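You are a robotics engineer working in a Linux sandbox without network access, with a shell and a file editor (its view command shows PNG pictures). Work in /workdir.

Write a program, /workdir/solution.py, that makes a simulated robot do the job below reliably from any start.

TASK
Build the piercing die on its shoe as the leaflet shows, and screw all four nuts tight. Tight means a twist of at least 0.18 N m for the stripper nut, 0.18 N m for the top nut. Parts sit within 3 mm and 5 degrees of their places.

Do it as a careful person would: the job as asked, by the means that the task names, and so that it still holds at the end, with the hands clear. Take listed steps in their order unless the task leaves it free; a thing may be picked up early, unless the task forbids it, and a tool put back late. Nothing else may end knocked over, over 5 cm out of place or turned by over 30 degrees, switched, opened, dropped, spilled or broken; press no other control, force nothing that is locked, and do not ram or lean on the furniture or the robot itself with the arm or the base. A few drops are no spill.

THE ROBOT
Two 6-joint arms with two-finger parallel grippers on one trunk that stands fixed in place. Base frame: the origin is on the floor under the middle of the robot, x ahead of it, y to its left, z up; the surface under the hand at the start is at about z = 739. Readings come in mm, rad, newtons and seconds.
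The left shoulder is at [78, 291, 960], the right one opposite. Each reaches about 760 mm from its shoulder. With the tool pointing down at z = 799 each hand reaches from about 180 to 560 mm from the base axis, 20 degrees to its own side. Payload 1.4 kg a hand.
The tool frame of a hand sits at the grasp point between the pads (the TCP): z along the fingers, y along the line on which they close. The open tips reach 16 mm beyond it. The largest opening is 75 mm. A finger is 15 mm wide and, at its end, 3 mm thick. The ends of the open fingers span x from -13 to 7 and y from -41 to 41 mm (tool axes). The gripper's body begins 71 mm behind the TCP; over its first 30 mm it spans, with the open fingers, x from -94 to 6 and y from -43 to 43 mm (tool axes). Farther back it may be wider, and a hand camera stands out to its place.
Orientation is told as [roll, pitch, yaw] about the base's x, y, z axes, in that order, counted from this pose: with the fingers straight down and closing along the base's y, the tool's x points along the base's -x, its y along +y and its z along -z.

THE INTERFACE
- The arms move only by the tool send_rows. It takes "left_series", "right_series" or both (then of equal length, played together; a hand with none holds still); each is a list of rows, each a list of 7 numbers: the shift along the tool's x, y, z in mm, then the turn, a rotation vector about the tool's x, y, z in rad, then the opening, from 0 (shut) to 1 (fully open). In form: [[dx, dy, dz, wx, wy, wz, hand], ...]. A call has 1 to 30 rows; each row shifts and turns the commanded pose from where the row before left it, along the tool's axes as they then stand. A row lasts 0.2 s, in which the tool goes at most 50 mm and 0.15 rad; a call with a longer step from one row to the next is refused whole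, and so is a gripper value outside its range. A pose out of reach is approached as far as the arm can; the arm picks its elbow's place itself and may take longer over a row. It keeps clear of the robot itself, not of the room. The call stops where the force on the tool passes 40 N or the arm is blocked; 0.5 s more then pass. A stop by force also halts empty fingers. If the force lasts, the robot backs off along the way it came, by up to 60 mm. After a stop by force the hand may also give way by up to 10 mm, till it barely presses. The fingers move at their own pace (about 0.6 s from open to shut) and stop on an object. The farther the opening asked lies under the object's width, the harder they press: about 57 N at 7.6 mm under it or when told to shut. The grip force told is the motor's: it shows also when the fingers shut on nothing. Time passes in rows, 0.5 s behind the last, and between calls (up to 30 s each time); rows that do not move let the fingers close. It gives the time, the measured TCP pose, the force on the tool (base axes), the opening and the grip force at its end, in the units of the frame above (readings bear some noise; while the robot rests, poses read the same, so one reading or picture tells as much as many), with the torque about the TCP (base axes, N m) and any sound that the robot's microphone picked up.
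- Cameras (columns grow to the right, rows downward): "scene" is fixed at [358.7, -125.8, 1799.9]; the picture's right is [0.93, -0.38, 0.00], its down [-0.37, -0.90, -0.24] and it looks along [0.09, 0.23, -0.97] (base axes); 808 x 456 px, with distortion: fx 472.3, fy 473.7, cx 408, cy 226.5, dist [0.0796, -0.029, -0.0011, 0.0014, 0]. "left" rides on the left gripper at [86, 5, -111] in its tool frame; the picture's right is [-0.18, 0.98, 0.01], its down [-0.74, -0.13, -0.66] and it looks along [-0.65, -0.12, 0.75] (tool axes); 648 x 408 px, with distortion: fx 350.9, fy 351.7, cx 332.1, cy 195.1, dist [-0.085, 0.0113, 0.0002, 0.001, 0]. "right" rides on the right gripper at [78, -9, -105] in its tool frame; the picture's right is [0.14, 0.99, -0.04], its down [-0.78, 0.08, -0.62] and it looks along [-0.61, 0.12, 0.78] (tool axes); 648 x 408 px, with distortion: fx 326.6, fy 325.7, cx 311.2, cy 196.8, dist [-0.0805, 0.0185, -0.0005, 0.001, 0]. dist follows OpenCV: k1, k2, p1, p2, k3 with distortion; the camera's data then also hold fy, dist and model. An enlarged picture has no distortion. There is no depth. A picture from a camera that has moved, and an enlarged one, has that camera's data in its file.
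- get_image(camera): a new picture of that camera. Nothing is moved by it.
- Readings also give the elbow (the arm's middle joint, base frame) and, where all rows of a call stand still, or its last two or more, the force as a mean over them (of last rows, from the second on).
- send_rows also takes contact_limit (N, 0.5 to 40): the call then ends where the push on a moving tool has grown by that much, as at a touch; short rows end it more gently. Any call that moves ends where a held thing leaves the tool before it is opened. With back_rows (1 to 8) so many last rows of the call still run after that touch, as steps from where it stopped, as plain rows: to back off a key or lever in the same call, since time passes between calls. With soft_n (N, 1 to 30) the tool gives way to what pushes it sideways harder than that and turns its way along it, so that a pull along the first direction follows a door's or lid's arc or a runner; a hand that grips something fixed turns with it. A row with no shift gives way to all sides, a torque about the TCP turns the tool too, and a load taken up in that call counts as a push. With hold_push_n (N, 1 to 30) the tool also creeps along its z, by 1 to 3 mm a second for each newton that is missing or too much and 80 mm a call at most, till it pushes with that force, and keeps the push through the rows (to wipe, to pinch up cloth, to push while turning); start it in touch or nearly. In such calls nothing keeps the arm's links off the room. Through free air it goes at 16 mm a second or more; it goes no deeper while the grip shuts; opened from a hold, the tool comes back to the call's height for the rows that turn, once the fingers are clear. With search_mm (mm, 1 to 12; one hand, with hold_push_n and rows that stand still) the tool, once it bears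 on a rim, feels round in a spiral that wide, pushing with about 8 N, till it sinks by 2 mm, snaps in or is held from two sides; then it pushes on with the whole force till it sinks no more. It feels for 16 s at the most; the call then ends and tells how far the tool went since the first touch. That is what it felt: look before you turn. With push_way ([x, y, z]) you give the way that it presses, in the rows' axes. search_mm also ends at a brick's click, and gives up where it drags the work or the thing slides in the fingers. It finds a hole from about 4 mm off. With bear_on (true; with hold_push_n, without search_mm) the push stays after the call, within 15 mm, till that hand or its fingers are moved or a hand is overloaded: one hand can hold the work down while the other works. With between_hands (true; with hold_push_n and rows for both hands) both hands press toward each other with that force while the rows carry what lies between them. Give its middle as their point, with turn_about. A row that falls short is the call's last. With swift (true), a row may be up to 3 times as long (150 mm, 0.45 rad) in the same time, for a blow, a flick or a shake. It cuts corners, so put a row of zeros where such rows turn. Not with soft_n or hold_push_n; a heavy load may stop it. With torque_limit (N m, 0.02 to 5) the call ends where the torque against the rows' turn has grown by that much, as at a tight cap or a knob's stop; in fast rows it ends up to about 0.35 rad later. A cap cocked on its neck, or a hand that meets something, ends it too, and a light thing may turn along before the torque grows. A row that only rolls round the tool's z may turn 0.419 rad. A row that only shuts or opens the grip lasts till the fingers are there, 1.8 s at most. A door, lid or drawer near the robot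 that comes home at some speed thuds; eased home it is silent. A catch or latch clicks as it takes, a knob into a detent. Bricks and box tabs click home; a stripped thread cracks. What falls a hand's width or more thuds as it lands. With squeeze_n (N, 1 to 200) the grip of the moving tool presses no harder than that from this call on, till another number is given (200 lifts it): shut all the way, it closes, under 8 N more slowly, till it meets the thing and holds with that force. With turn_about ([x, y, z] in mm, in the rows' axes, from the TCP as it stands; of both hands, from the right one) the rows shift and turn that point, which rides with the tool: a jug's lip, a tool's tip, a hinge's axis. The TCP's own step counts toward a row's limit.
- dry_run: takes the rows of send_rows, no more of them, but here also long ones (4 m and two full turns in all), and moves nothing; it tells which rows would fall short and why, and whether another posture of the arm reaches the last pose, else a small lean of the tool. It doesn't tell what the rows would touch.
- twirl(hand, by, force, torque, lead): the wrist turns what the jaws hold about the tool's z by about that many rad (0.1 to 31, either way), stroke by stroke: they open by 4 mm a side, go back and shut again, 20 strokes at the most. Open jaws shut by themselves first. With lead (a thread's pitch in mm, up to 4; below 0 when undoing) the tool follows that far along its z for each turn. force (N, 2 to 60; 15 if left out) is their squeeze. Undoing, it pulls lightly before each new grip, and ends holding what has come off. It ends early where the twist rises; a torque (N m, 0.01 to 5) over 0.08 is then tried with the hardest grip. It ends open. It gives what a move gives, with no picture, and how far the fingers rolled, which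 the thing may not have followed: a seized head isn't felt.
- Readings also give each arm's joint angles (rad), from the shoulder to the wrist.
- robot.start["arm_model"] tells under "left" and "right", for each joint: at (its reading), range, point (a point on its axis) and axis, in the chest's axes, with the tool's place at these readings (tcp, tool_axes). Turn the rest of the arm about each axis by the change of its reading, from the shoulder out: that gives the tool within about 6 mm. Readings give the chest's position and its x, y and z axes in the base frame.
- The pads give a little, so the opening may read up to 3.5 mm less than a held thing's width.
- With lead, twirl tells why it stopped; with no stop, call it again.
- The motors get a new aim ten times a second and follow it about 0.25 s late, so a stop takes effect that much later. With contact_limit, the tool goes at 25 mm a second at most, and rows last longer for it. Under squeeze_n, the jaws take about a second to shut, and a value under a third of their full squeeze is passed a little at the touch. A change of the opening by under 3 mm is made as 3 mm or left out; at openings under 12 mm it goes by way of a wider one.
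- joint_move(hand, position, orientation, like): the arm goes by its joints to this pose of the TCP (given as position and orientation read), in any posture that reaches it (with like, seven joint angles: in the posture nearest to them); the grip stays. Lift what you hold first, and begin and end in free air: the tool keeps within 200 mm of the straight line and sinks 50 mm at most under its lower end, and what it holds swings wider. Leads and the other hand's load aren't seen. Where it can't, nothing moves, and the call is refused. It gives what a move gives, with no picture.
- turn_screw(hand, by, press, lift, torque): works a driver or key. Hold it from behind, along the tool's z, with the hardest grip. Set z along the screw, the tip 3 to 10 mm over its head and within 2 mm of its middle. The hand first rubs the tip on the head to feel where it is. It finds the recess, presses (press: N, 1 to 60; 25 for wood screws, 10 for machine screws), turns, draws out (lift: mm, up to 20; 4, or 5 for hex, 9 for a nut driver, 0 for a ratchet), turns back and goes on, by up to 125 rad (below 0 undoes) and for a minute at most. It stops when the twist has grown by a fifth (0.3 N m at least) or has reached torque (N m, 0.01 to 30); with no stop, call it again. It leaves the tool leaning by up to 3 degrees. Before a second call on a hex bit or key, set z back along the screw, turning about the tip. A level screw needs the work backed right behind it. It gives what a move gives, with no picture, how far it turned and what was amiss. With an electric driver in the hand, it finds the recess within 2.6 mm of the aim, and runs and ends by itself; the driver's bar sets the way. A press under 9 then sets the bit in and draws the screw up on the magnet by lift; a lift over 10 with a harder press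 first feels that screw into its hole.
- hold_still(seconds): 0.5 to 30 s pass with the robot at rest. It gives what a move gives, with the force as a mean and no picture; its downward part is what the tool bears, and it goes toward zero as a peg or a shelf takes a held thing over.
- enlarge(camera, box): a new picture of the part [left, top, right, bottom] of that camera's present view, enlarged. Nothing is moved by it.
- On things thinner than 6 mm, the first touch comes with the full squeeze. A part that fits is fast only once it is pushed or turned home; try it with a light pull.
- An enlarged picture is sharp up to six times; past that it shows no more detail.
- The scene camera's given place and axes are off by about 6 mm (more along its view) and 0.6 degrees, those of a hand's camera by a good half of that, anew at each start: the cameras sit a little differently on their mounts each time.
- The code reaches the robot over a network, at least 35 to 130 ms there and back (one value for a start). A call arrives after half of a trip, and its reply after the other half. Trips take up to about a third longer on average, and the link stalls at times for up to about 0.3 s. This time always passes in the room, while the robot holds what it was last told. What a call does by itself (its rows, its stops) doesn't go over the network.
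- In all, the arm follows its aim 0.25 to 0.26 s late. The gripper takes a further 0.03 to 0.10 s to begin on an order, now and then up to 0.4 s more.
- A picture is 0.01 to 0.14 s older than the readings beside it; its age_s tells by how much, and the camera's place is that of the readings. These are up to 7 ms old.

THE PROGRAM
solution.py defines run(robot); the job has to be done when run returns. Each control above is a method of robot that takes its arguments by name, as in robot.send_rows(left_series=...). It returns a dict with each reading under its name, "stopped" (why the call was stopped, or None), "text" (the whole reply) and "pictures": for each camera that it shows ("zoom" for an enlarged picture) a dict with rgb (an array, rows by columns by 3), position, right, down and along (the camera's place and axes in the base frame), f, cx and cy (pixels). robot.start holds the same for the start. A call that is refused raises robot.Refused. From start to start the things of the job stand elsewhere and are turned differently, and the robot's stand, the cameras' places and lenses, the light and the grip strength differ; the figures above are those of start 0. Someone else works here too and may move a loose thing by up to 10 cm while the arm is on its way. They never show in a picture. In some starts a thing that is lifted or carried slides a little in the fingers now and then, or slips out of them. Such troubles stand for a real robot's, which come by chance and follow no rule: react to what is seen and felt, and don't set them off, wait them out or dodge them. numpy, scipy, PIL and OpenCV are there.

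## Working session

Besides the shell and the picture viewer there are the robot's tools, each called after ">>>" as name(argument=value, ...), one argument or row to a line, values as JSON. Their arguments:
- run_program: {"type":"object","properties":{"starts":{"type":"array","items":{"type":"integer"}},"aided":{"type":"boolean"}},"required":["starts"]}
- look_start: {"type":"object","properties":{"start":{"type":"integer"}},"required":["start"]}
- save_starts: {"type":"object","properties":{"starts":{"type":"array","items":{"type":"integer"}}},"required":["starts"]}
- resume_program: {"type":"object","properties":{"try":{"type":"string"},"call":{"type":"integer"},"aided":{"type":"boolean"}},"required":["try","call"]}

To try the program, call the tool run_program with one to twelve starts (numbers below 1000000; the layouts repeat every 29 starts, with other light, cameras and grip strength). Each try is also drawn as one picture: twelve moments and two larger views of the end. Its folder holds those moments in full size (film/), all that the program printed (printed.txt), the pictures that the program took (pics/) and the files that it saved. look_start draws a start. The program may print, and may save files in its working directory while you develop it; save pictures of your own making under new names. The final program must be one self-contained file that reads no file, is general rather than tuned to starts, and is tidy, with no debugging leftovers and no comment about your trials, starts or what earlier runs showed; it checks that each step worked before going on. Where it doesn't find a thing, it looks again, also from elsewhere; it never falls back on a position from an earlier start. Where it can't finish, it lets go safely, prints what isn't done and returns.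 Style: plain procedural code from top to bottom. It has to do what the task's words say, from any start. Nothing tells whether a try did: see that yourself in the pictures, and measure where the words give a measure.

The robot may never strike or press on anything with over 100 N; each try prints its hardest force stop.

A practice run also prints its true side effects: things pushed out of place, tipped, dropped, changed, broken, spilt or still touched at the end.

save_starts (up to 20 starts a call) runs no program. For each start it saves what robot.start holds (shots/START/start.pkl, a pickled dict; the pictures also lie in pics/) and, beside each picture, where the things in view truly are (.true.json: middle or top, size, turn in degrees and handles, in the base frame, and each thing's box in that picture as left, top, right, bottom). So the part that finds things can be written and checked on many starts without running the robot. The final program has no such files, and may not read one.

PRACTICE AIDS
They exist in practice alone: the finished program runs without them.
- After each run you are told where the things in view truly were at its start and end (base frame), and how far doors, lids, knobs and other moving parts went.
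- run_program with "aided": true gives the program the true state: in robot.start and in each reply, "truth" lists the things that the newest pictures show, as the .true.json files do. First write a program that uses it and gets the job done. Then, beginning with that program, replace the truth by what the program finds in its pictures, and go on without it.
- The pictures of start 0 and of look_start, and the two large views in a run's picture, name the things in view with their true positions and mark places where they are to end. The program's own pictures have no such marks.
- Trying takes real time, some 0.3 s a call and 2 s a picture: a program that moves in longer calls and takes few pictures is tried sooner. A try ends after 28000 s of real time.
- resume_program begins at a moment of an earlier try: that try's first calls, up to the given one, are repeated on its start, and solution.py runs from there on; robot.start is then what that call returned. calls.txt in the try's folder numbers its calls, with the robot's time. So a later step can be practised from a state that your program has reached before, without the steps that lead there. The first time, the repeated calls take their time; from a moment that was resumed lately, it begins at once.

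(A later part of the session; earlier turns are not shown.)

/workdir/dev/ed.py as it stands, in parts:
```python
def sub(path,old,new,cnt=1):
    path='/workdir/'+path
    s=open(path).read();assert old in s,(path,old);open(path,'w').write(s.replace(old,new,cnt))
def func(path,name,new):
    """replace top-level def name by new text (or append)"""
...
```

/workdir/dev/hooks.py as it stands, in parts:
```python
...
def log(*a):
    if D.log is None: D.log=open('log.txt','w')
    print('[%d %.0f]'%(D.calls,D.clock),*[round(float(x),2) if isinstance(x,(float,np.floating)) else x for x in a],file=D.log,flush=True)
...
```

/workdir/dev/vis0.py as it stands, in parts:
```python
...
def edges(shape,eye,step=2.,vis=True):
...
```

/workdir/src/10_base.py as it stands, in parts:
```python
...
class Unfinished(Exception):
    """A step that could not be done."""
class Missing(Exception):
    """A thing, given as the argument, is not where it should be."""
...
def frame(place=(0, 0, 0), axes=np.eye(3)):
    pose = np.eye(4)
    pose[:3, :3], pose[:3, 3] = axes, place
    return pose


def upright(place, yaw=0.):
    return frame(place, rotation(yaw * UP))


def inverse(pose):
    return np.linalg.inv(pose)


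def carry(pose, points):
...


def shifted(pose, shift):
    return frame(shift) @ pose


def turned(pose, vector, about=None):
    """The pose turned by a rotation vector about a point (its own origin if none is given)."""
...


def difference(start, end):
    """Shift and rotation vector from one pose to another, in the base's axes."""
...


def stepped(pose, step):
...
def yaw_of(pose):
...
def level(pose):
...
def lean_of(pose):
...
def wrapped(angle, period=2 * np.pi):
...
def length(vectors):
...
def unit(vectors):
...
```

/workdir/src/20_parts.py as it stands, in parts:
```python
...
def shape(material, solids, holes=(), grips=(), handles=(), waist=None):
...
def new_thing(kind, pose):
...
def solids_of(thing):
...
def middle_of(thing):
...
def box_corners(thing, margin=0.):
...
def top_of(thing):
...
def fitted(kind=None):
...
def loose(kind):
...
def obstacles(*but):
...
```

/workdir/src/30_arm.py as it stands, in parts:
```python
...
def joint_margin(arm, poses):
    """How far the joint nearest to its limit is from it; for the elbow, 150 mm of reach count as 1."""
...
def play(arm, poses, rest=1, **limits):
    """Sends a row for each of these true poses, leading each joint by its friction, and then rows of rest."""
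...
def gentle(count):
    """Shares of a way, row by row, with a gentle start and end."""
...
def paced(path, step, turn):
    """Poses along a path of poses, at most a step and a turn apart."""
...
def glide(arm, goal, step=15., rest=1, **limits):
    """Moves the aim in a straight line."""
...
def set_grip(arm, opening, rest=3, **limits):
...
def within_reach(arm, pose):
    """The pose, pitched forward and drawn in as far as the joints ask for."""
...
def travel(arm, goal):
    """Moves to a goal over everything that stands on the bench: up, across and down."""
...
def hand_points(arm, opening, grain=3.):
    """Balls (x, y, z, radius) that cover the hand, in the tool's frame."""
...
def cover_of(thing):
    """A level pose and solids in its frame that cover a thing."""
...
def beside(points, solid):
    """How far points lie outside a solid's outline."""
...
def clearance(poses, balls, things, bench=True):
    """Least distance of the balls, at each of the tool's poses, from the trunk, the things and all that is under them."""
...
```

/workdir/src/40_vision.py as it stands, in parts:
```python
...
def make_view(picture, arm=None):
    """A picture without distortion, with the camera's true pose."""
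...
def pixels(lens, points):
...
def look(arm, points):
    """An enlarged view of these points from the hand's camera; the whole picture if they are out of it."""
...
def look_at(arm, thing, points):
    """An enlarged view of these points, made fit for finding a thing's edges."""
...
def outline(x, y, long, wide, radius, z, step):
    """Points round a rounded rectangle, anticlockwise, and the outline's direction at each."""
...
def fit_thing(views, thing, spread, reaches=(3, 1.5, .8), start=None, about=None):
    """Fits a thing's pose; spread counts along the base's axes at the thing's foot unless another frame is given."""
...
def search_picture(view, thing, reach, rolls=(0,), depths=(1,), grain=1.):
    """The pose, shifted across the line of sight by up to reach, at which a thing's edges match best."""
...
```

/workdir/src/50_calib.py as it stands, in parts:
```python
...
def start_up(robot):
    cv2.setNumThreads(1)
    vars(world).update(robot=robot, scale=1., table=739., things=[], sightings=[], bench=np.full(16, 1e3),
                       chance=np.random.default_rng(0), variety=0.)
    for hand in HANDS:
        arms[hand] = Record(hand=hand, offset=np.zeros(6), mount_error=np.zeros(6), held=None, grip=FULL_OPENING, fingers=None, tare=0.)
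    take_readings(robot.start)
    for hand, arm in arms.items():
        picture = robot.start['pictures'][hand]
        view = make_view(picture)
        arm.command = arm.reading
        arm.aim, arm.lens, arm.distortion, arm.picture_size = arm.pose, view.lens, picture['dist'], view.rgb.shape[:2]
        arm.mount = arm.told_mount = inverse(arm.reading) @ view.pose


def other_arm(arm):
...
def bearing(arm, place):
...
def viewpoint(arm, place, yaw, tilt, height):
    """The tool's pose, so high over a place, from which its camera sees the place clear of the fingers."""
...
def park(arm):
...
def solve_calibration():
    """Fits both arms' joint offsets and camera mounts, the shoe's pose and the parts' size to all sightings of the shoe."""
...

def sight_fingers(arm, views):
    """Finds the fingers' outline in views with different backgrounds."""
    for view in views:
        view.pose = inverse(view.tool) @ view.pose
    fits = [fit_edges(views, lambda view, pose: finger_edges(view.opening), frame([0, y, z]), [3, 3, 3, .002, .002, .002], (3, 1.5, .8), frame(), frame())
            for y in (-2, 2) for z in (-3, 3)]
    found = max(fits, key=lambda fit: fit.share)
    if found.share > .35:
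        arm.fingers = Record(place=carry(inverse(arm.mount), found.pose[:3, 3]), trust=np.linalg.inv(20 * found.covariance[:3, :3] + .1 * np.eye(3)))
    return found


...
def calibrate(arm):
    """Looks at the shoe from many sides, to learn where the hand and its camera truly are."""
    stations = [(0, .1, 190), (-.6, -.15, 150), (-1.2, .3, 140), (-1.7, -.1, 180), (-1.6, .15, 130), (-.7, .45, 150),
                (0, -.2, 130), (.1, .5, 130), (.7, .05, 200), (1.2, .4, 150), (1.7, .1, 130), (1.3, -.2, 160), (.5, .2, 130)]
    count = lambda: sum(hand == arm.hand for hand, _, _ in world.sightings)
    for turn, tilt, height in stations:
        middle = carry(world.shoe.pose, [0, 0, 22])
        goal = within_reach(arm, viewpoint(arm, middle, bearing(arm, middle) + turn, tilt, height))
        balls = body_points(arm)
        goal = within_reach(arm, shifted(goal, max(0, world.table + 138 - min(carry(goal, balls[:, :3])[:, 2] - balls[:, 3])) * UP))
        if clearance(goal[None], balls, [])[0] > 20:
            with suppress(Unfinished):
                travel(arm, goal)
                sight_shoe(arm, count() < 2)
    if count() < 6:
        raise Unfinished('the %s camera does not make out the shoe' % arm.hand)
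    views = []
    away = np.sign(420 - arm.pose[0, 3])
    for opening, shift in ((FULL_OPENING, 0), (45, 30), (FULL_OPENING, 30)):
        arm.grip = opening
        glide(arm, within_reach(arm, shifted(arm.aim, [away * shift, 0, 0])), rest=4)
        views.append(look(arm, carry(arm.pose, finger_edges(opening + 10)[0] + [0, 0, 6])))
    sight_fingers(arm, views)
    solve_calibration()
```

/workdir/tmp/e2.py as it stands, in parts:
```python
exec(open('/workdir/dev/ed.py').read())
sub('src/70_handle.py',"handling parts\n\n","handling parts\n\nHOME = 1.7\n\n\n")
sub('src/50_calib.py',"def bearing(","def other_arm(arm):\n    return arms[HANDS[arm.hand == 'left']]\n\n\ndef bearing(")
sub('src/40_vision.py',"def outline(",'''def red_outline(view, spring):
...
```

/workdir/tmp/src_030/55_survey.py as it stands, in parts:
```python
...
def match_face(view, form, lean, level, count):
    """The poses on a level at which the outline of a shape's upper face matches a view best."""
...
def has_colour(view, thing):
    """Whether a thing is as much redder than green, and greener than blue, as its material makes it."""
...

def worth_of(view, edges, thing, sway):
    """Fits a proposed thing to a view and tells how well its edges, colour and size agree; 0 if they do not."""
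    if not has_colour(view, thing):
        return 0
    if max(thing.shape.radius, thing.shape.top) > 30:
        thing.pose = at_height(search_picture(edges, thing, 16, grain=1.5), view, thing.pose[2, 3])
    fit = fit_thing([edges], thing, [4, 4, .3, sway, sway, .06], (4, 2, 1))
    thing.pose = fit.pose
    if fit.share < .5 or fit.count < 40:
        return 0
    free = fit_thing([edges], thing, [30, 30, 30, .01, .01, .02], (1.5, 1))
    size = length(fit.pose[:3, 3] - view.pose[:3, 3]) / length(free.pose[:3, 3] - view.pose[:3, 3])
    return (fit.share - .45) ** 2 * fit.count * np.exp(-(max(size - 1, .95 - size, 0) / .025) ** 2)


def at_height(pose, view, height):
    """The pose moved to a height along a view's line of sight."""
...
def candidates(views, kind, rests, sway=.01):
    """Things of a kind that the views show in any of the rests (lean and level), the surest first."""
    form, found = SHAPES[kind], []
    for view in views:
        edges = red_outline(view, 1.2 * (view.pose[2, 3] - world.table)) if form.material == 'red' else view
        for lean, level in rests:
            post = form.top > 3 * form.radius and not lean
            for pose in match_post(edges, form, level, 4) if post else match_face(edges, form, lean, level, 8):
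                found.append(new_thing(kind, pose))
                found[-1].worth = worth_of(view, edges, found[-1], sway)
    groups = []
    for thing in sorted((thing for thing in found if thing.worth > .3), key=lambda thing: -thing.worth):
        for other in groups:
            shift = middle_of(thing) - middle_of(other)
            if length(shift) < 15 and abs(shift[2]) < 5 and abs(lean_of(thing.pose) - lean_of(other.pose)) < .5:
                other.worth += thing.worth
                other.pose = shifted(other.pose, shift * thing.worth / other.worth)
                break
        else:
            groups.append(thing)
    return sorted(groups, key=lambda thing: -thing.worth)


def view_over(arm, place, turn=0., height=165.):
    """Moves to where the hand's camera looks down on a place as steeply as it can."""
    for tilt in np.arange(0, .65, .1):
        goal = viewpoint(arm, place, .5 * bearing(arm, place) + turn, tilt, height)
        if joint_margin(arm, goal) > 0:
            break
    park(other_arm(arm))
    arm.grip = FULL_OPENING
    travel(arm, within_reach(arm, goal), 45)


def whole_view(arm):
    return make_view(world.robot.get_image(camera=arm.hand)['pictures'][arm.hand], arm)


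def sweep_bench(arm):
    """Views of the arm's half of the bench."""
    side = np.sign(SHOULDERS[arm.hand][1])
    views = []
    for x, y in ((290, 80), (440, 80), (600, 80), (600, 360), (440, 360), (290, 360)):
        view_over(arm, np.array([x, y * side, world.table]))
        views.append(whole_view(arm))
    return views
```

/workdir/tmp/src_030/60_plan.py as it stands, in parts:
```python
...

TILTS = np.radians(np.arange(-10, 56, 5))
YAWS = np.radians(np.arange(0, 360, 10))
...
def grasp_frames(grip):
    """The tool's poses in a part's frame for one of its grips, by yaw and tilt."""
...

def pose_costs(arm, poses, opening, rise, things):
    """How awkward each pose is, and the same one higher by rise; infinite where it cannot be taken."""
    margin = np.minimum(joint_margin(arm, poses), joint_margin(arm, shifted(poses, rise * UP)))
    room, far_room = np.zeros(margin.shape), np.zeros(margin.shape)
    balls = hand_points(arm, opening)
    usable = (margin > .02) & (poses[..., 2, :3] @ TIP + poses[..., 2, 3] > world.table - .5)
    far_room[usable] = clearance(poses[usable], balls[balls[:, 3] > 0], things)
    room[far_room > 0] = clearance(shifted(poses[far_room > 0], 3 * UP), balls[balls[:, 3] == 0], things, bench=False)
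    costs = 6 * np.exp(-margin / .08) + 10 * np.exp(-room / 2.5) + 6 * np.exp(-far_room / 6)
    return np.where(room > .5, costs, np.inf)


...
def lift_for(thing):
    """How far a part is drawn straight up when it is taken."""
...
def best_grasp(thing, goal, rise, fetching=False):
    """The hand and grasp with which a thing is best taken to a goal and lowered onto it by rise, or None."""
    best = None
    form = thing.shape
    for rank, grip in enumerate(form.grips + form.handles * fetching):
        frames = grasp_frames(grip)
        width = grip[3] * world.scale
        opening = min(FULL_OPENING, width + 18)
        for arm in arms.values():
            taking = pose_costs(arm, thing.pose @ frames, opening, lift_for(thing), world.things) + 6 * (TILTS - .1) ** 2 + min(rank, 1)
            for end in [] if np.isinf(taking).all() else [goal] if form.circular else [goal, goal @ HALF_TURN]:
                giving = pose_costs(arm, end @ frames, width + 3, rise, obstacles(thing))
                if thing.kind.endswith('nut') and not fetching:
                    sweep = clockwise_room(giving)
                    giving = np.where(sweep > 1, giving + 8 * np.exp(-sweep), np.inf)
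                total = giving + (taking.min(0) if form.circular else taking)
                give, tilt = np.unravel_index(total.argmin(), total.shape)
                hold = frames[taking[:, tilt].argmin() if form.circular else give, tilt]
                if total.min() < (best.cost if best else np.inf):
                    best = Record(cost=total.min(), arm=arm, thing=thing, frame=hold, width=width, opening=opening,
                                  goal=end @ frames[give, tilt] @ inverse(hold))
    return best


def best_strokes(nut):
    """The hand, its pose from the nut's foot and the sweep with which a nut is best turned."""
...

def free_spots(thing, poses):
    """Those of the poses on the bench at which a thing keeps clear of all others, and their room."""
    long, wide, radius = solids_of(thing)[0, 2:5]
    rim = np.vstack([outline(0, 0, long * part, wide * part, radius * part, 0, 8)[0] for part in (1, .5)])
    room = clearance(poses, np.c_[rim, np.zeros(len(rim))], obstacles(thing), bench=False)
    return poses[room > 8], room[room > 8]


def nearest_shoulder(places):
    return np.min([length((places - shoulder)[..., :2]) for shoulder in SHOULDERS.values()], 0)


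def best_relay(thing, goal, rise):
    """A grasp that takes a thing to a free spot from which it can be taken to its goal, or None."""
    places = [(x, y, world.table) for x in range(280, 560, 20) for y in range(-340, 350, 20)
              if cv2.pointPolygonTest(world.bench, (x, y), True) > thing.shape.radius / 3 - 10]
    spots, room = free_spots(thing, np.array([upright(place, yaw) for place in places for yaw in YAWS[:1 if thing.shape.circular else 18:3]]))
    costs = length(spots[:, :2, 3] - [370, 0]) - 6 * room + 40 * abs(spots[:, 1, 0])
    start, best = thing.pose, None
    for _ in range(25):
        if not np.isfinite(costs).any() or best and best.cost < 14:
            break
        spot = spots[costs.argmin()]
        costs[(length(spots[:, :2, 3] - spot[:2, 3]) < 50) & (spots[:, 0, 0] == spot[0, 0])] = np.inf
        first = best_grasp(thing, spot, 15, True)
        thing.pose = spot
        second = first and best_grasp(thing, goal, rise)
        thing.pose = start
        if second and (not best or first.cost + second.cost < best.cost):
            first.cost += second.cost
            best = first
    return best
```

```bash
cd /workdir && rm -f .gitignore && python3 - <<'E'
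exec(open('/workdir/dev/ed.py').read())
for f in('view_over','whole_view','sweep_bench'): func('src/55_survey.py',f,'')
func('src/55_survey.py','worth_of','''
def appraise(view, edges, thing, sway):
    """Fits a proposed thing to a view, and notes how well it agrees (worth) and how large it seems (size)."""
    thing.worth, thing.size = 0, 1
    if not has_colour(view, thing):
        return
    if max(thing.shape.radius, thing.shape.top) > 30:
        thing.pose = at_height(search_picture(edges, thing, 16, grain=1.5), view, thing.pose[2, 3])
    fit = fit_thing([edges], thing, [4, 4, .3, sway, sway, .06], (4, 2, 1))
    if fit.share > .5 and fit.count > 40:
        thing.pose, thing.worth = fit.pose, (fit.share - .45) ** 2 * fit.count
        if thing.shape.material == 'brass':
            free = fit_thing([edges], thing, [30, 30, 30, .01, .01, .02], (1.5, 1))
            thing.size = length(fit.pose[:3, 3] - view.pose[:3, 3]) / length(free.pose[:3, 3] - view.pose[:3, 3])
''')
sub('src/55_survey.py',"found[-1].worth = worth_of(view, edges, found[-1], sway)","appraise(view, edges, found[-1], sway)")
sub('src/55_survey.py',"""                other.pose = shifted(other.pose, shift * thing.worth / other.worth)
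""","""                other.pose = shifted(other.pose, shift * thing.worth / other.worth)
                other.size += (thing.size - other.size) * thing.worth / other.worth
""")
sub('src/55_survey.py',"    return sorted(groups, key=lambda thing: -thing.worth)","    return sorted((thing for thing in groups if .93 < thing.size < 1.04), key=lambda thing: -thing.worth)")
s=open('src/55_survey.py').read().rstrip('\n')+'''


def view_over(place, height=165., tilt=0., arm=None, turn=0.):
    """Takes a hand to where its camera sees a place, with about that tilt and turned by about that much either way."""
    arm = arm or min(arms.values(), key=lambda arm: length(place - SHOULDERS[arm.hand]))
    poses = np.array([upright(place, yaw) for yaw in YAWS])[:, None] @ [viewpoint(arm, np.zeros(3), 0, tilt, height) for tilt in TILTS]
    turns = abs(wrapped(YAWS - (yaw_of(arm.pose) if turn else .5 * bearing(arm, place))))
    costs = pose_costs(arm, poses, 0, 0, obstacles(arm.held)) + 8 * (turns[:, None] - turn) ** 2 + 15 * (TILTS - tilt) ** 2
    park(other_arm(arm))
    if np.isinf(costs).all():
        goal = viewpoint(arm, place, bearing(arm, place), .8, height + 40)
    else:
        goal = poses[np.unravel_index(costs.argmin(), costs.shape)]
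    arm.grip = 0.
    travel(arm, goal)
    return arm


def bench_places(shift):
    xs = np.arange(300, 640, 110) + shift
    return [np.array([x, y + shift, world.table]) for y, order in ((-360, 1), (-90, -1), (90, 1), (360, -1)) for x in xs[::order]]


def places_round(place):
    """Where to look for something that was at a place: there, round it, and then all over the bench."""
    near = [place] + [place + 130 * way for way in PRISM_FACES[:16:3]]
    return [np.r_[np.clip(spot[:2], [230, -520], [680, 520]), world.table] for spot in near] + bench_places(0)


def move_die(base, pose):
    shoe = pose @ inverse(base.seat)
    for thing in fitted():
        thing.pose = shoe @ thing.seat


def match_die(view, base):
    """Seeks the die in a view by the part that the next one goes on; tells whether it is there."""
    start, fits = base.pose, []
    for error in (-.06, 0, .06):
        for pose in match_face(view, base.shape, 0, start[2, 3] + error * (view.pose[2, 3] - start[2, 3]), 3):
            move_die(base, upright(pose[:3, 3], yaw_of(start) + wrapped(yaw_of(pose) - yaw_of(start), np.pi)))
            fits.append(fit_thing([view], base, [20, 20, 20, .05, .05, .06], (8, 4, 2, 1)))
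    best = max((fit for fit in fits if fit.count > 100), key=lambda fit: (fit.share - .5) * fit.count, default=None)
    seen = best is not None and best.share > .56
    move_die(base, level(at_height(best.pose, view, start[2, 3])) if seen else start)
    return seen


def find_die(base, arm=None):
    for place in places_round(base.pose[:3, 3]):
        with suppress(Unfinished):
            if match_die(whole_view(view_over(place, 200, arm=arm)), base):
                return
    raise Unfinished('the %s is not to be seen' % base.kind)


def shoe_in_scene():
    """Seeks the shoe with the scene camera; tells whether it shows."""
    scene = make_view(world.robot.start['pictures']['scene'])
    places = pixels(scene.lens, carry(inverse(scene.pose), [(x, y, world.table) for x in (200, 680) for y in (-280, 300)]))
    box = np.clip(np.r_[places.min(0), places.max(0)], 0, scene.rgb.shape[1::-1] * 2).astype(int)
    return match_die(make_view(world.robot.enlarge(camera='scene', box=box.tolist())['pictures']['zoom']), world.shoe)


def get_bearings():
    """Finds the shoe and calibrates both arms on it, anew if it has been moved meanwhile."""
    for attempt in range(3):
        for arm in arms.values():
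            park(arm)
        if attempt == 2 or not shoe_in_scene():
            find_die(world.shoe)
        before, world.sightings = world.shoe.pose, []
        if all(calibrate(arm) for arm in arms.values()):
            measured, world.shoe.pose = world.shoe.pose, before
            if attempt == 2 or not shoe_in_scene() or length(difference(before, world.shoe.pose)[:2]) < 8:
                world.shoe.pose = measured
                return
    raise Unfinished('the cameras on the hands do not make out the shoe')


def lacking(kind):
    return next(len(step.places) for step in STEPS if step.kind == kind) - len(loose(kind) + fitted(kind))


def level_under(place):
    """The height of the highest known thing at a place, else that of the bench."""
    covers = [cover_of(thing) for thing in world.things]
    return max([world.table] + [pose[2, 3] + solids[0, 6] for pose, solids in covers if beside(carry(inverse(pose), place), solids[0]) < 2])


def take_note(kind, thing):
    """Enters a thing in the list; a rack is entered together with the parts in it, the stripper plate with its stand."""
    if kind in RACKS:
        world.things += [new_thing(kind, thing.pose @ frame([x, 0, PERCHES[kind] * world.scale])) for x in solids_of(thing)[1:3, 0]]
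        thing = new_thing('rack', thing.pose)
    elif kind in PERCHES:
        world.things.append(new_thing('stand', shifted(thing.pose, (world.table - thing.pose[2, 3]) * UP)))
    world.things.append(thing)


def survey():
    """Finds the parts in views of the whole bench. Of things that look alike, those of the right size count."""
    views = []
    for shift in (0, -55):
        for place in bench_places(shift):
            with suppress(Unfinished):
                views.append(whole_view(view_over(place)))
        world.things = [world.shoe]
        found = [(kind, thing) for kind in (step.kind for step in STEPS) for thing in
                 candidates(views, RACKS.get(kind, kind), [(0, world.table + (kind not in RACKS) * PERCHES.get(kind, 0) * world.scale)])]
        for kind, thing in sorted(found, key=lambda entry: max(entry[1].size - .98, 0) / .012 - np.log(entry[1].worth)):
            thing.pose = level(thing.pose)
            if thing.worth > 8 and all(level_under(thing.pose[:3, 3] + 7 * way) == world.table for way in PRISM_FACES[::4]):
                if lacking(kind):
                    take_note(kind, thing)
                else:
                    thing.kind = 'stranger'
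                    world.things.append(thing)
        if not any(lacking(step.kind) for step in STEPS):
            break
    places = [thing.pose[:3, 3] for thing in world.things if thing.kind != 'stranger']
    world.bench = (places @ PRISM_FACES[:16].T).max(0)


def lying_about(view, kind, place, lost, sway):
    """Things of a kind, not known yet, that a view shows in any rest on the bench or on the things near a place."""
    form = SHAPES[kind]
    leans = np.array([0, 1, 2])[:3 if kind.endswith('nut') else 2 if form.waist else 1] * np.pi / 2
    perch = world.table + PERCHES.get(kind, 0) * world.scale
    levels = {level_under(place + [x, y, 0]) for x in range(-60, 61, 15) for y in range(-60, 61, 15)} | {world.table, perch}
    levels = {round((level - world.table) / 6): level for level in sorted(levels, reverse=True)}.values()
    things = []
    for thing in candidates([view], kind, [(lean, level) for lean in leans for level in levels], sway):
        middle, foot = middle_of(thing), box_corners(thing)[:, 2].min()
        perched = kind in PERCHES and lean_of(thing.pose) < .2 and abs(foot - perch) < 4
        supported = abs(foot - level_under(middle)) < 6 + 20 * sway or perched and (not lost or length(middle - middle_of(lost)) < 130)
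        if supported and all(length(middle - middle_of(other)) > 18 for other in world.things if other.shape is form):
            things.append(thing)
    return things


def seek(kind, lost=None):
    """Looks for a part, first where it was lost, and makes sure of it by a close look from another side."""
    for place in places_round(middle_of(lost or world.shoe)):
        with suppress(Unfinished):
            for guess in lying_about(whole_view(view_over(place)), kind, place, lost, .01)[:2]:
                middle = middle_of(guess)
                arm = view_over(middle, 60 + top_of(guess) - middle[2], .3, turn=.7)
                for thing in lying_about(look(arm, box_corners(guess, 25)), kind, middle, lost, .1)[:1]:
                    if thing.worth > 4 and length(middle_of(thing) - middle) < 20:
                        world.things.append(thing)
                        return
    raise Unfinished('a %s is not to be found' % kind)
'''
open('src/55_survey.py','w').write(s)
sub('src/50_calib.py','''    if count() < 6:
        raise Unfinished('the %s camera does not make out the shoe' % arm.hand)
''','')
sub('src/50_calib.py','''    sight_fingers(arm, views)
    solve_calibration()
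''','''    sight_fingers(arm, views)
    solve_calibration()
    park(arm)
    return count() > 5
''')
sub('src/50_calib.py','its camera truly are."""','its camera truly are; tells whether that worked."""')
sub('src/50_calib.py',"""    for hand in HANDS:
        arms[hand] = Record(""","""    world.shoe = new_thing('shoe', frame([450, 0, world.table]))
    world.shoe.seat = frame()
    world.things = [world.shoe]
    for hand in HANDS:
        arms[hand] = Record(""")
sub('src/50_calib.py',"things=[], sightings=[], bench=np.full(16, 1e3),\n                       chance","sightings=[], bench=np.full(16, 1e3), chance")

# ---- planning
sub('src/60_plan.py',"np.arange(-10, 56, 5)","np.arange(-45, 61, 5)")
func('src/60_plan.py','pose_costs','''
def off_bench(points):
    """How far points lie outside the stretch of bench on which the parts were laid out."""
    return (points @ PRISM_FACES[:16].T - world.bench).max(-1)


def pose_costs(arm, poses, opening, rise, things):
    """How awkward each pose is, and the same one higher by rise; infinite where it cannot be taken."""
    margin = np.minimum(joint_margin(arm, poses), joint_margin(arm, shifted(poses, rise * UP)))
    room, far_room, overhang = np.zeros((3, *margin.shape))
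    balls = hand_points(arm, opening)
    body, fingers = balls[balls[:, 3] > 0], balls[balls[:, 3] == 0]
    usable = (margin > .015) & (poses[..., 2, :3] @ TIP + poses[..., 2, 3] > world.table - .5)
    far_room[usable] = clearance(poses[usable], body, things)
    usable = far_room > 0
    room[usable] = clearance(shifted(poses[usable], 3 * UP), fingers, things, bench=False)
    points = body[:, :3] @ poses[usable][:, :3, :3].transpose(0, 2, 1) + poses[usable][:, None, :3, 3]
    overhang[usable] = ((off_bench(points) + body[:, 3] - .6 * (points[..., 2] - world.table)) * (points[..., 0] > 300)).max(1)
    costs = 6 * np.exp(-margin / .07) + 10 * np.exp(-room / 2.5) + 6 * np.exp(-far_room / 6) + np.clip(overhang / 15 - 3, 0, 4)
    return np.where(room > .5, costs + world.variety * world.chance.random(costs.shape), np.inf)
''')
sub('src/60_plan.py',"""            taking = pose_costs(arm, thing.pose @ frames, opening, lift_for(thing), world.things) + 6 * (TILTS - .1) ** 2 + min(rank, 1)
""","""            taking = pose_costs(arm, thing.pose @ frames, opening, lift_for(thing), world.things) + min(rank, 1)
            taking += np.where(fetching | (TILTS > -.2), 6 * (TILTS - .1) ** 2, np.inf) + world.variety * world.chance.random()
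""")
func('src/60_plan.py','nearest_shoulder','')
func('src/60_plan.py','free_spots','''
def free_spots(thing, radius=0.):
    """Upright poses on the bench at which a thing, or a disc of that radius, keeps clear of all others, and their room."""
    long, wide, corner = np.maximum(solids_of(thing)[0, 2:5], radius)
    places = np.array([(x, y, world.table) for x in range(280, 560, 20) for y in range(-340, 350, 20)])
    places = places[off_bench(places) < 10 - long / 3]
    poses = np.array([upright(place, yaw) for place in places for yaw in YAWS[:1 if thing.shape.circular or radius else 18:3]])
    rim = np.vstack([outline(0, 0, long * part, wide * part, corner * part, 0, 8)[0] for part in (1, .5)])
    room = clearance(poses, np.c_[rim, np.zeros(len(rim))], obstacles(thing), bench=False)
    return poses[room > 8], room[room > 8]


def best_spot(arm):
    """Where the held part is best put down."""
    spots, room = free_spots(arm.held)
    turns = np.array([upright((0, 0, 0), yaw) for yaw in YAWS[::6 if arm.held.shape.circular else 18]])
    poses = spots[:, None] @ turns
    costs = pose_costs(arm, poses @ inverse(arm.hold), arm.width + 18, 15, obstacles(arm.held))
    costs += ((length(spots[:, :2, 3] - [370, 0]) - 6 * room) / 50)[:, None]
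    if np.isinf(costs).all():
        raise Unfinished('there is no room to put the %s down' % arm.held.kind)
    return poses[np.unravel_index(costs.argmin(), costs.shape)]
''')
sub('src/60_plan.py',"""    places = [(x, y, world.table) for x in range(280, 560, 20) for y in range(-340, 350, 20)
              if cv2.pointPolygonTest(world.bench, (x, y), True) > thing.shape.radius / 3 - 10]
    spots, room = free_spots(thing, np.array([upright(place, yaw) for place in places for yaw in YAWS[:1 if thing.shape.circular else 18:3]]))
""","""    spots, room = free_spots(thing)
""")
func('src/60_plan.py','best_tumble','''
def best_tumble(thing):
    """A grasp that gives a fallen part a quarter turn toward upright, or else takes it to where that can be done; or None."""
    waist, width = np.array(thing.shape.waist) * world.scale
    tall, upside_down = thing.shape.top > 30, lean_of(thing.pose) > 2.4
    opening = min(FULL_OPENING, width + 18)
    point = carry(thing.pose, waist * UP)
    height = point[2] - box_corners(thing)[:, 2].min()
    frames = shifted(grasp_frames((0, 0, 0, 0, 0))[0], -min(4.5, height - 2.5) * UP)
    yaws = YAWS if upside_down else yaw_of(thing.pose) + np.array([0, np.pi])
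    takes = np.array([upright(point, yaw) for yaw in yaws])[:, None] @ frames
    spots = np.array([spot @ upright((0, 0, 0), yaw) for spot in free_spots(thing, 15 + waist / 2)[0][::3] for yaw in YAWS[::3]])
    leans = np.arctan2(thing.pose[0, 2] * np.cos(yaws) + thing.pose[1, 2] * np.sin(yaws), thing.pose[2, 2])
    left = abs(abs(wrapped(leans[:, None, None] + TILTS[:, None] - TILTS)) - upside_down * np.pi / 2)
    left = np.where(left < (.05 if tall else .28 if upside_down else .45), 12 * left, np.inf)
    plans = []
    for arm in arms.values():
        taking = pose_costs(arm, takes, opening, 15, world.things)
        gives, moves = (shifted(spots[:, None] @ frames, (rise + 3) * UP) for rise in (max(waist, width / 2 * upside_down), height))
        giving, moving = (pose_costs(arm, poses, opening, 15, obstacles(thing)) + length(spots[:, None, :2, 3] - [400, 0]) / 100
                          for poses in (gives, moves))
        total = taking[:, :, None] + giving.min(0) + left
        yaw, first, last = np.unravel_index(total.argmin(), total.shape)
        plans.append((total.min(), arm, takes[yaw, first], gives[giving[:, last].argmin(), last]))
        later = (moving[:, :, None] + giving.min(0) + left[:, None]).min((2, 3))
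        total = taking[:, None] + moving + later[:, :, None] + 6 * TILTS ** 2 + 5
        yaw, spot, tilt = np.unravel_index(total.argmin(), total.shape)
        plans.append((total.min(), arm, takes[yaw, tilt], moves[spot, tilt]))
    cost, arm, take, give = min(plans, key=lambda plan: plan[0])
    if np.isfinite(cost):
        return Record(cost=cost, arm=arm, thing=thing, frame=inverse(thing.pose) @ take, width=width, opening=opening,
                      goal=give @ inverse(take) @ thing.pose)
''')
E
cat > src/70_handle.py <<'E'

# --------------------------------------------------------- handling parts

HOME = 1.7


def steer(arm, goal, tolerance=1.5, tries=3):
    """Brings the tool itself, not only its aim, to a goal nearby; gives how far off it stays."""
    for attempt in range(tries):
        miss = difference(arm.pose, goal)
        if length(miss[:3]) < tolerance and length(miss[3:]) < .012 * tolerance or attempt and length(arm.force) > 25:
            break
        glide(arm, stepped(arm.aim, miss * (.7 if attempt else 1)))
    return length(difference(arm.pose, goal)[:3])


def lower(arm, distance, step=4.):
    glide(arm, shifted(arm.aim, -distance * UP), step, rest=2)


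def push_of(arm):
    return arm.force[2] - arm.tare


def ease(arm, force):
    """Takes back the push on the work till it is at most that."""
    for _ in range(4):
        if push_of(arm) > force:
            lower(arm, -max(2, (push_of(arm) - force + 2) / 1.5))


def rise_over(arm, thing):
    """Draws the fingers straight up till they are clear of a thing."""
    rise = top_of(thing) + 20 - carry(arm.pose, TIP)[2]
    glide(arm, within_reach(arm, shifted(arm.aim, max(rise, 10) * UP)))


def let_go(arm, thing, gap=7.):
    arm.held = None
    ease(arm, 5)
    set_grip(arm, arm.width + gap)
    rise_over(arm, thing)


def clear_enough(fit, thing):
    """Whether a fit shows the thing; bright rods mirror their surroundings and show less of their outline."""
    return fit.count > 12 and fit.share > (.22 if thing.kind in RACKS else .38)


def measure(arm, thing, spread, reach, about=None):
    """Looks for a thing near its expected pose and fits its edges."""
    view = look_at(arm, thing, box_corners(thing, reach + 2))
    start = search_picture(view, thing, reach, grain=.5 if thing.shape.radius < 30 else .8)
    return fit_thing([view], thing, spread, start=start, about=about)


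def locate(arm, thing, reach):
    """Measures a thing that lies free."""
    found = measure(arm, thing, [reach, reach, .5, 1e-4, 1e-4, .1], reach)
    if not clear_enough(found, thing):
        raise Missing(thing)
    thing.pose = found.pose


def grip_part(grasp):
    """Brings the fingers round a part by sight and shuts them."""
    arm, thing = grasp.arm, grasp.thing
    park(other_arm(arm))
    over = top_of(thing) - carry(thing.pose @ grasp.frame, TIP)[2]
    arm.grip = grasp.opening
    travel(arm, shifted(thing.pose @ grasp.frame, (over + 30) * UP))
    for reach, height in ((22, over + 5), (5, 0)):
        locate(arm, thing, reach)
        steer(arm, within_reach(arm, shifted(thing.pose @ grasp.frame, height * UP)), 2.5)
    with suppress(Missing):
        locate(arm, thing, 5)
    if steer(arm, thing.pose @ grasp.frame, 1.4, 8) > 3:
        rise_over(arm, thing)
        raise Unfinished('the fingers do not get round the %s' % thing.kind)
    hold = inverse(arm.pose) @ thing.pose
    set_grip(arm, 0, squeeze_n=200)
    if not -5 < arm.opening - grasp.width < 2 or arm.opening < .5 * grasp.width:
        set_grip(arm, grasp.opening)
        rise_over(arm, thing)
        raise Missing(thing)
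    arm.held, arm.hold, arm.width, arm.tare = thing, between_pads(hold, grasp), grasp.width, 0.


def lift_part(arm):
    glide(arm, shifted(arm.aim, lift_for(arm.held) * UP), 8, rest=2)
    check_hold(arm)


def between_pads(hold, grasp):
    """A part's pose in the tool's frame once the pads have closed on it and lined it up."""
    point = carry(grasp.frame, TIP)
    normal = hold[:3, :3] @ grasp.frame[:3, 1]
    hold = turned(hold, np.cross(normal, [0, 1, 0]), carry(hold, point))
    return shifted(hold, [0, -carry(hold, point)[1], 0])


def eye_of(arm):
    return (arm.pose @ arm.mount)[:3, 3]


def hold_at(arm, pose):
    arm.hold, arm.held.pose = inverse(arm.pose) @ pose, pose


def check_hold(arm):
    """Looks at the held part and takes note where it has slid or swung in the fingers."""
    thing, pads = arm.held, arm.pose @ frame([0, 0, 12])
    view = look_at(arm, thing, box_corners(thing, 8))
    grain = .5 if thing.shape.radius < 30 else .8
    found = fit_thing([view], thing, [.7, .7, .7, .01, .015, .01], start=search_picture(view, thing, 4, grain=grain), about=pads)
    if found.share < .55:
        expected = thing.pose
        for swung in (0, -.12, .12, -.25, .25):
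            thing.pose = turned(expected, swung * pads[:3, 1], pads[:3, 3])
            other = fit_thing([view], thing, [2, .7, 2, .02, .06, .02], start=search_picture(view, thing, 9, grain=grain), about=pads)
            found = other if other.share > found.share + .05 else found
        thing.pose = expected
    ends = carry(inverse(thing.pose), box_corners(thing))
    before, after = (carry(pose, ends) - eye_of(arm) for pose in (thing.pose, found.pose))
    if clear_enough(found, thing) and length(np.cross(after, unit(before))).max() > .5:
        sight = unit(pads[:3, 3] - eye_of(arm))
        slid = carry(found.pose @ inverse(thing.pose), pads[:3, 3]) - pads[:3, 3]
        hold_at(arm, shifted(found.pose, -.8 * (slid @ sight) * sight))


def set_down(arm, goal):
    """Lowers the held part onto the bench till it bears, and lets go."""
    thing = arm.held
    lowest = carry(goal @ inverse(thing.pose), box_corners(thing))[:, 2].min()
    travel(arm, shifted(goal @ inverse(arm.hold), (world.table + 14 - lowest) * UP))
    lower(arm, 3)
    arm.tare = arm.force[2]
    for _ in range(9):
        if push_of(arm) < 5:
            lower(arm, 4)
    check_hold(arm)
    if lean_of(thing.pose) < .2:
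        hold_at(arm, level(thing.pose))
    let_go(arm, thing, 18)


def sight_die(arm, base, reach=7.):
    """Measures the part that the next one goes on, and with it all that is built so far."""
    move_die(base, level(base.pose))
    found = measure(arm, base, [reach, reach, 3, .006, .006, .004 * reach], reach)
    if clear_enough(found, base):
        move_die(base, found.pose)
    return clear_enough(found, base)


def reach_die(arm, base, goal):
    """Takes the hand to a pose, given as a function, from which it sees the die; seeks the die if it does not."""
    for _ in range(2):
        travel(arm, goal())
        if sight_die(arm, base, 18):
            return
        find_die(base, arm)
    raise Unfinished('the %s does not show from the hand' % base.kind)


def approach(arm, base, entry):
    """Carries the held part over its place, by way of stops at the side if it hides the die."""
    over = lambda: shifted(level(base.pose) @ entry @ inverse(arm.hold), 18 * UP)
    aside = 60 * (arm.held.shape.radius > 40) * np.sign(over()[:3, 1] @ (SHOULDERS[arm.hand] - over()[:3, 3]))
    reach_die(arm, base, lambda: over() @ frame([0, aside, 0]))
    check_hold(arm)
    if aside:
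        steer(arm, over() @ frame([0, .6 * aside, 0]), tries=1)
        sight_die(arm, base)


def peck(arm, line, top, bottom, sway):
    """Lifts the part to a height on a line and sets it down along it, taking up the arm's slack from one side."""
    side = sway * np.cross(UP, unit((line[:3, 3] - SHOULDERS[arm.hand]) * [1, 1, 0]))
    lifted = shifted(arm.aim, max(0, line[2, 3] + top - 2 - arm.aim[2, 3]) * UP)
    path = [arm.aim, lifted, shifted(line, top * UP + side), shifted(line, (top - 4) * UP), shifted(line, bottom * UP)]
    play(arm, paced(path, 6, .1), 2)


def miss_of(arm, base, seat):
    """The move that would take the held part to its seat, by sight."""
    sight_die(arm, base)
    check_hold(arm)
    return difference(arm.held.pose, base.pose @ seat)


def on_axis(arm, miss):
    """A miss, with the doubt along the line of sight used to bring the part as near to its axis as may be."""
    sight = unit(arm.held.pose[:3, 3] - eye_of(arm))
    return miss[:3] - np.clip(miss[:2] @ sight[:2] / (sight[:2] @ sight[:2] + .01), -4, 4) * sight


def push_home(arm, base, seat, push):
    """Slides the held part down to its seat, no harder than it takes; gives what it still misses."""
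    for force in sorted({min(push, limit) for limit in (8, 16, 24, 30)}):
        for _ in range(14):
            if push_of(arm) > force:
                break
            lack = difference(base.pose @ seat, arm.held.pose)[2]
            lower(arm, np.clip(max(lack + 2, (force + 2 - push_of(arm)) / 1.8), 2, 3 + (32 - push_of(arm)) / 4))
        if force > 20:
            ease(arm, 15)
        miss = miss_of(arm, base, seat)
        if -on_axis(arm, miss)[2] < HOME:
            break
    return miss


def insert(arm, base, seat, entry, push):
    """Sets the held part on its place again and again, corrected by sight, and slides it down wherever it sinks in."""
    thing = arm.held
    miss = difference(thing.pose, base.pose @ seat)
    caught = -miss[2] if length(miss[:2]) < 4 and -miss[2] < entry - 6 else entry
    if length(miss[:2]) > 4:
        lift_part(arm)
        approach(arm, base, seat @ frame(entry * UP))
    line = stepped(base.pose @ seat @ inverse(arm.hold), difference(arm.pose, arm.aim))
    if thing.pose[2, 3] > (base.pose @ seat)[2, 3] + entry + 4:
        peck(arm, line, entry + 16, entry + 7, 3)
        arm.tare = arm.force[2]
        miss = miss_of(arm, base, seat)
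        line = shifted(line, (miss[2] + entry + 7) * UP)
    depth, pushes = min(push, 10) / 2, 0
    for attempt in range(45):
        gain = max(.4, 1 / (1 + attempt / 2), 1 - 2.5 / (length(miss[:2]) + .1))
        turn = gain * miss[3:] * [.5, .5, 0 if thing.shape.circular else 1]
        line = shifted(turned(line, turn, carry(line, arm.hold[:3, 3])), gain * miss[:3] * [1, 1, 0])
        inside = caught < entry
        wobble = inside * .012 * (attempt % 3) * np.array([np.cos(2.4 * attempt), np.sin(2.4 * attempt), 0])
        pivot = carry(line, arm.hold[:3, 3]) + (entry - caught) * UP
        peck(arm, turned(line, wobble, pivot), caught + (5 if inside else 8), caught - depth, 0 if inside else 3)
        miss = miss_of(arm, base, seat)
        if thing.kind.endswith('nut'):
            if length(miss[:2]) < 1.2 and push_of(arm) > 3 and abs(miss[2] + entry) < 2.5:
                return
        elif -on_axis(arm, miss)[2] < caught - 2.5 and -miss[2] < caught - 1.5 and length(on_axis(arm, miss)[:2]) < 2:
            miss, pushes = push_home(arm, base, seat, push), pushes + 1
            height = -on_axis(arm, miss)[2]
            if height < HOME + min(.2 * (pushes - 1), 1.5):
                return
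            caught = height if height < entry - 6 else entry
        else:
            depth += np.clip((min(push, 10) - push_of(arm)) / 3, -2, 2)
        if thing.kind.endswith('nut'):
            depth += np.clip((push - push_of(arm)) / 3, -2, 2)
        sight = thing.pose[:3, 3] - eye_of(arm)
        slide = miss[:3] - on_axis(arm, miss) if caught < entry else (push_of(arm) > 2.5) * (miss[2] + entry - .3) * sight / sight[2]
        hold_at(arm, shifted(thing.pose, .5 * slide))
        miss[:3] -= .75 * slide
    raise Unfinished('the %s does not go onto its place' % thing.kind)


def height_on_axis(arm, thing, base, seat, highest):
    """Looks for a free part on the axis of its seat and gives how high over the seat it is."""
    thing.pose = base.pose @ seat
    corners = box_corners(thing, 8)
    view = look_at(arm, thing, np.vstack([corners, corners + highest * UP]))
    fits = [fit_thing([view], thing, [.1, .1, 30, .01, .01, .1], (2, 1.2, .8), shifted(thing.pose, rise * UP))
            for rise in np.arange(0, highest + 1, 3)]
    found = max(fits, key=lambda fit: (fit.share - .2) * fit.count)
    offset = (inverse(thing.pose) @ found.pose)[:3, 3]
    if not clear_enough(found, thing) or length(offset[:2]) > 2.5:
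        raise Missing(thing)
    thing.pose = found.pose
    return offset[2]


def inspect(arm, thing, base, seat, entry):
    """Makes sure, by a look from another side, that a part that was let go is home."""
    view_over(carry(base.pose @ seat, thing.shape.top * world.scale * UP), 55, .3, arm, .9)
    if not sight_die(arm, base, 12):
        find_die(base, arm)
    try:
        height = height_on_axis(arm, thing, base, seat, 9)
    except Missing:
        height = np.inf
    if height > 2.3 and height_on_axis(arm, thing, base, seat, entry + 3) > 2.3:
        raise Unfinished('the %s does not go home' % thing.kind)


# -------------------------------------------------------------------- nuts

PITCH = 1.
TIGHT = .28


def swing(arm, nut, angle, sink=0., pace=.2):
    """Turns the hand about a nut's axis."""
    axis = nut.pose[:3, 3] + (arm.aim - arm.pose)[:3, 3]
    parts = gentle(3 + int(abs(angle) / pace))
    play(arm, [shifted(turned(arm.aim, part * angle * UP, axis), -part * sink * UP) for part in parts], 1, swift=True)


def start_nut(arm, base, seat, entry, push):
    """Sets the held nut on its stud and turns it till it holds against a light pull."""
    nut = arm.held
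    for _ in range(6):
        insert(arm, base, seat, entry, push)
        angles = np.arange(.1, 2.6, .1)
        poses = np.array([turned(arm.pose, -angle * UP, nut.pose[:3, 3]) for angle in angles])
        sweep = max(.8, .1 * np.cumprod(np.isfinite(pose_costs(arm, poses, arm.width, 0, obstacles(nut)))).sum() - .1)
        swing(arm, nut, -min(sweep, 1.6), pace=.12)
        lower(arm, -3 - max(0, push_of(arm)) / 1.5)
        miss = on_axis(arm, miss_of(arm, base, seat))
        if -miss[2] < entry + 1 and length(miss[:2]) < 1.5:
            lower(arm, 3)
            return
    raise Unfinished('the %s does not take its thread' % nut.kind)


def stroke(arm, nut, sweep, squeeze, pace):
    """Grips a nut, turns it clockwise and lets go; gives the twist at the end."""
    set_grip(arm, 0, 1, squeeze_n=squeeze)
    if abs(arm.opening - arm.width + 1) < 4:
        swing(arm, nut, -sweep, PITCH * sweep / (2 * np.pi), pace)
    twist = arm.torque[2]
    set_grip(arm, arm.width + 10, 1)
    return twist


def screw_down(nut, base, seat, entry):
    """Runs a started nut down to its seat with a light grip and tightens it with a hard one; gives the hand that did it."""
    plan = best_strokes(nut)
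    if plan.sweep < .6:
        raise Unfinished('there is no room to turn the %s' % nut.kind)
    arm, height, twists = plan.arm, entry - 1, []
    park(other_arm(arm))
    arm.width = nut.shape.grips[0][3] * world.scale
    arm.grip = arm.width + 10
    start = lambda: shifted(plan.frame, carry(base.pose @ seat, height * UP))
    reach_die(arm, base, lambda: shifted(start(), 25 * UP))
    steer(arm, shifted(start(), 15 * UP), 2)
    snug = False
    try:
        for _ in range(int(80 / plan.sweep)):
            sight_die(arm, base)
            seen = height_on_axis(arm, nut, base, seat, entry + 2)
            height = np.clip(height + .3 * (seen - height), 0, entry)
            steer(arm, turned(start(), snug * (.7 - plan.sweep) * UP, nut.pose[:3, 3]), 2.2)
            twist = stroke(arm, nut, .55, 60, .08) if snug else stroke(arm, nut, plan.sweep, 30, .2)
            twists.append(twist)
            twist -= np.clip(np.median(twists), 0, .08)
            if snug and twist > TIGHT and seen < 3:
                return arm
            snug, height = twist > .14, max(0, height - PITCH * plan.sweep / (2 * np.pi))
            back = (yaw_of(start()) - yaw_of(arm.pose) + .5) % (2 * np.pi) - .5
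            swing(arm, nut, back + snug * (.7 - plan.sweep), pace=.25)
    finally:
        rise_over(arm, nut)
    raise Unfinished('the %s does not come tight' % nut.kind)
E
cat > src/80_job.py <<'E'

# ----------------------------------------------------------------- the job

def shift_part(grasp):
    grip_part(grasp)
    lift_part(grasp.arm)
    set_down(grasp.arm, grasp.goal)


def choose_grasp(kind, goal, rise):
    """The best grasp on a loose part of a kind; one that has fallen over is first stood up, one that lies awkwardly brought nearer."""
    for thing in loose(kind):
        if lean_of(thing.pose) > .6:
            tumble = thing.shape.waist and best_tumble(thing)
            if not tumble:
                raise Unfinished('a fallen %s cannot be stood up' % kind)
            shift_part(tumble)
            raise Missing(thing)
    for _ in range(3):
        on_die = [thing for thing in loose(kind) if beside(carry(inverse(world.shoe.pose), middle_of(thing)), solids_of(world.shoe)[0]) < 5]
        things = on_die or loose(kind)
        grasps = [grasp for grasp in (best_grasp(thing, goal, rise) for thing in things) if grasp]
        best = min(grasps, key=lambda grasp: grasp.cost, default=None)
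        if best and best.cost < 9 + world.variety:
            break
        relays = [grasp for grasp in (best_relay(thing, goal, rise) for thing in things) if grasp]
        relay = min(relays, key=lambda grasp: grasp.cost, default=None)
        if not relay or best and best.cost < relay.cost + 3:
            break
        shift_part(relay)
        best = None
    if not best:
        raise Unfinished('no %s can be reached' % kind)
    return best


def fit_part(step, place):
    """Takes a part to its place on the die, screws it tight if it is a nut, and checks that it is home."""
    base = fitted(step.base)[0]
    home = frame(np.array([place, 0, step.home]) * world.scale)
    entry = (step.entry - step.home) * world.scale
    short = 3.5 * (step.kind == 'headed punch')     # a punch is held by its head and drops the last bit
    grasp = choose_grasp(step.kind, shifted(level(base.pose) @ home, short * UP), entry - short + 14)
    arm, thing = grasp.arm, grasp.thing
    seat = shifted(inverse(level(base.pose)) @ grasp.goal, -short * UP)
    grip_part(grasp)
    try:
        (start_nut if step.kind.endswith('nut') else insert)(arm, base, shifted(seat, short * UP), entry - short, step.push)
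    except Missing:
        if length(difference(thing.pose, base.pose @ seat)[:2]) > 10:
            raise
    let_go(arm, thing)
    if step.kind.endswith('nut'):
        arm = screw_down(thing, base, seat, entry)
    inspect(arm, thing, base, seat, entry)
    thing.seat = base.seat @ seat


def empty_hands():
    for arm in arms.values():
        if arm.held:
            set_down(arm, best_spot(arm))


def build(step, place):
    """Fits a part, seeking it when it is lost and trying in other ways when that fails."""
    lost, failures, trouble = None, 0, Unfinished('the %s keeps getting lost' % step.kind)
    for _ in range(24):
        world.variety = min(2. * failures, 4.)
        try:
            empty_hands()
            if lacking(step.kind) and (lost or not loose(step.kind)):
                seek(step.kind, lost)
            lost = None
            return fit_part(step, place)
        except Missing as missing:
            lost = missing.args[0]
            world.things = obstacles(lost)
            failures += .2
        except Unfinished as failure:
            trouble, failures = failure, failures + 1
            if failures > 5:
                break
    raise trouble


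def run(robot):
    start_up(robot)
    try:
        get_bearings()
        survey()
        for step in STEPS:
            base = fitted(step.base)[0]
            for place in sorted(step.places, key=lambda x: -carry(base.pose, [x, 0, 0])[0]):
                build(step, place)
        print('The die is built and its four nuts are tight.')
    except (Unfinished, robot.Refused) as trouble:
        left = ['%d x %s' % (len(step.places) - len(fitted(step.kind)), step.kind) for step in STEPS if len(fitted(step.kind)) < len(step.places)]
        print('Stopped because %s. Not fitted: %s.' % (trouble, ', '.join(left)))
    with suppress(Unfinished, Missing, robot.Refused):
        empty_hands()
    for arm in arms.values():
        with suppress(Unfinished, Missing, robot.Refused):
            park(arm)
E
cat tmp/reach.py | head -20
```

```text
SRC='/workdir/src'
exec(open('/workdir/dev/hooks.py').read())
import json
def load(s):
    st=pickle.load(open('/workdir/shots/%d/start.pkl'%s,'rb'));start_up(Record(start=st))
    T=[]
    for f in glob.glob('/workdir/shots/%d/**/*.true.json'%s,recursive=True):
        j=json.load(open(f));j=j['things'] if isinstance(j,dict) else j
        for t in j:
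            if not any(u['name']==t['name'] and u['centre']==t['centre'] for u in T): T.append(t)
    T.sort(key=lambda t:t['name']!='die shoe')
    L=[new_thing(t['name'].replace('die shoe','shoe'),truth_pose(t)) for t in T if t['name'].replace('die shoe','shoe') in SHAPES]
    for k in('guide pillar','headed punch'):
        P=[t.pose[:3,3] for t in L if t.kind==k]
        if len(P)==2: a,b=P;L.append(new_thing('rack',upright(np.r_[(a+b)[:2]/2,L[0].pose[2,3]],np.arctan2(*(a-b)[1::-1]))))
    world.things=L;world.shoe=L[0];world.table=L[0].pose[2,3];world.scale=max(T[0]['size'])/172;L[0].seat=frame()
    return st,T
if __name__=='__main__':
  for s in range(20):
    load(s);k=world.scale;out=[];t0=time.time()
```

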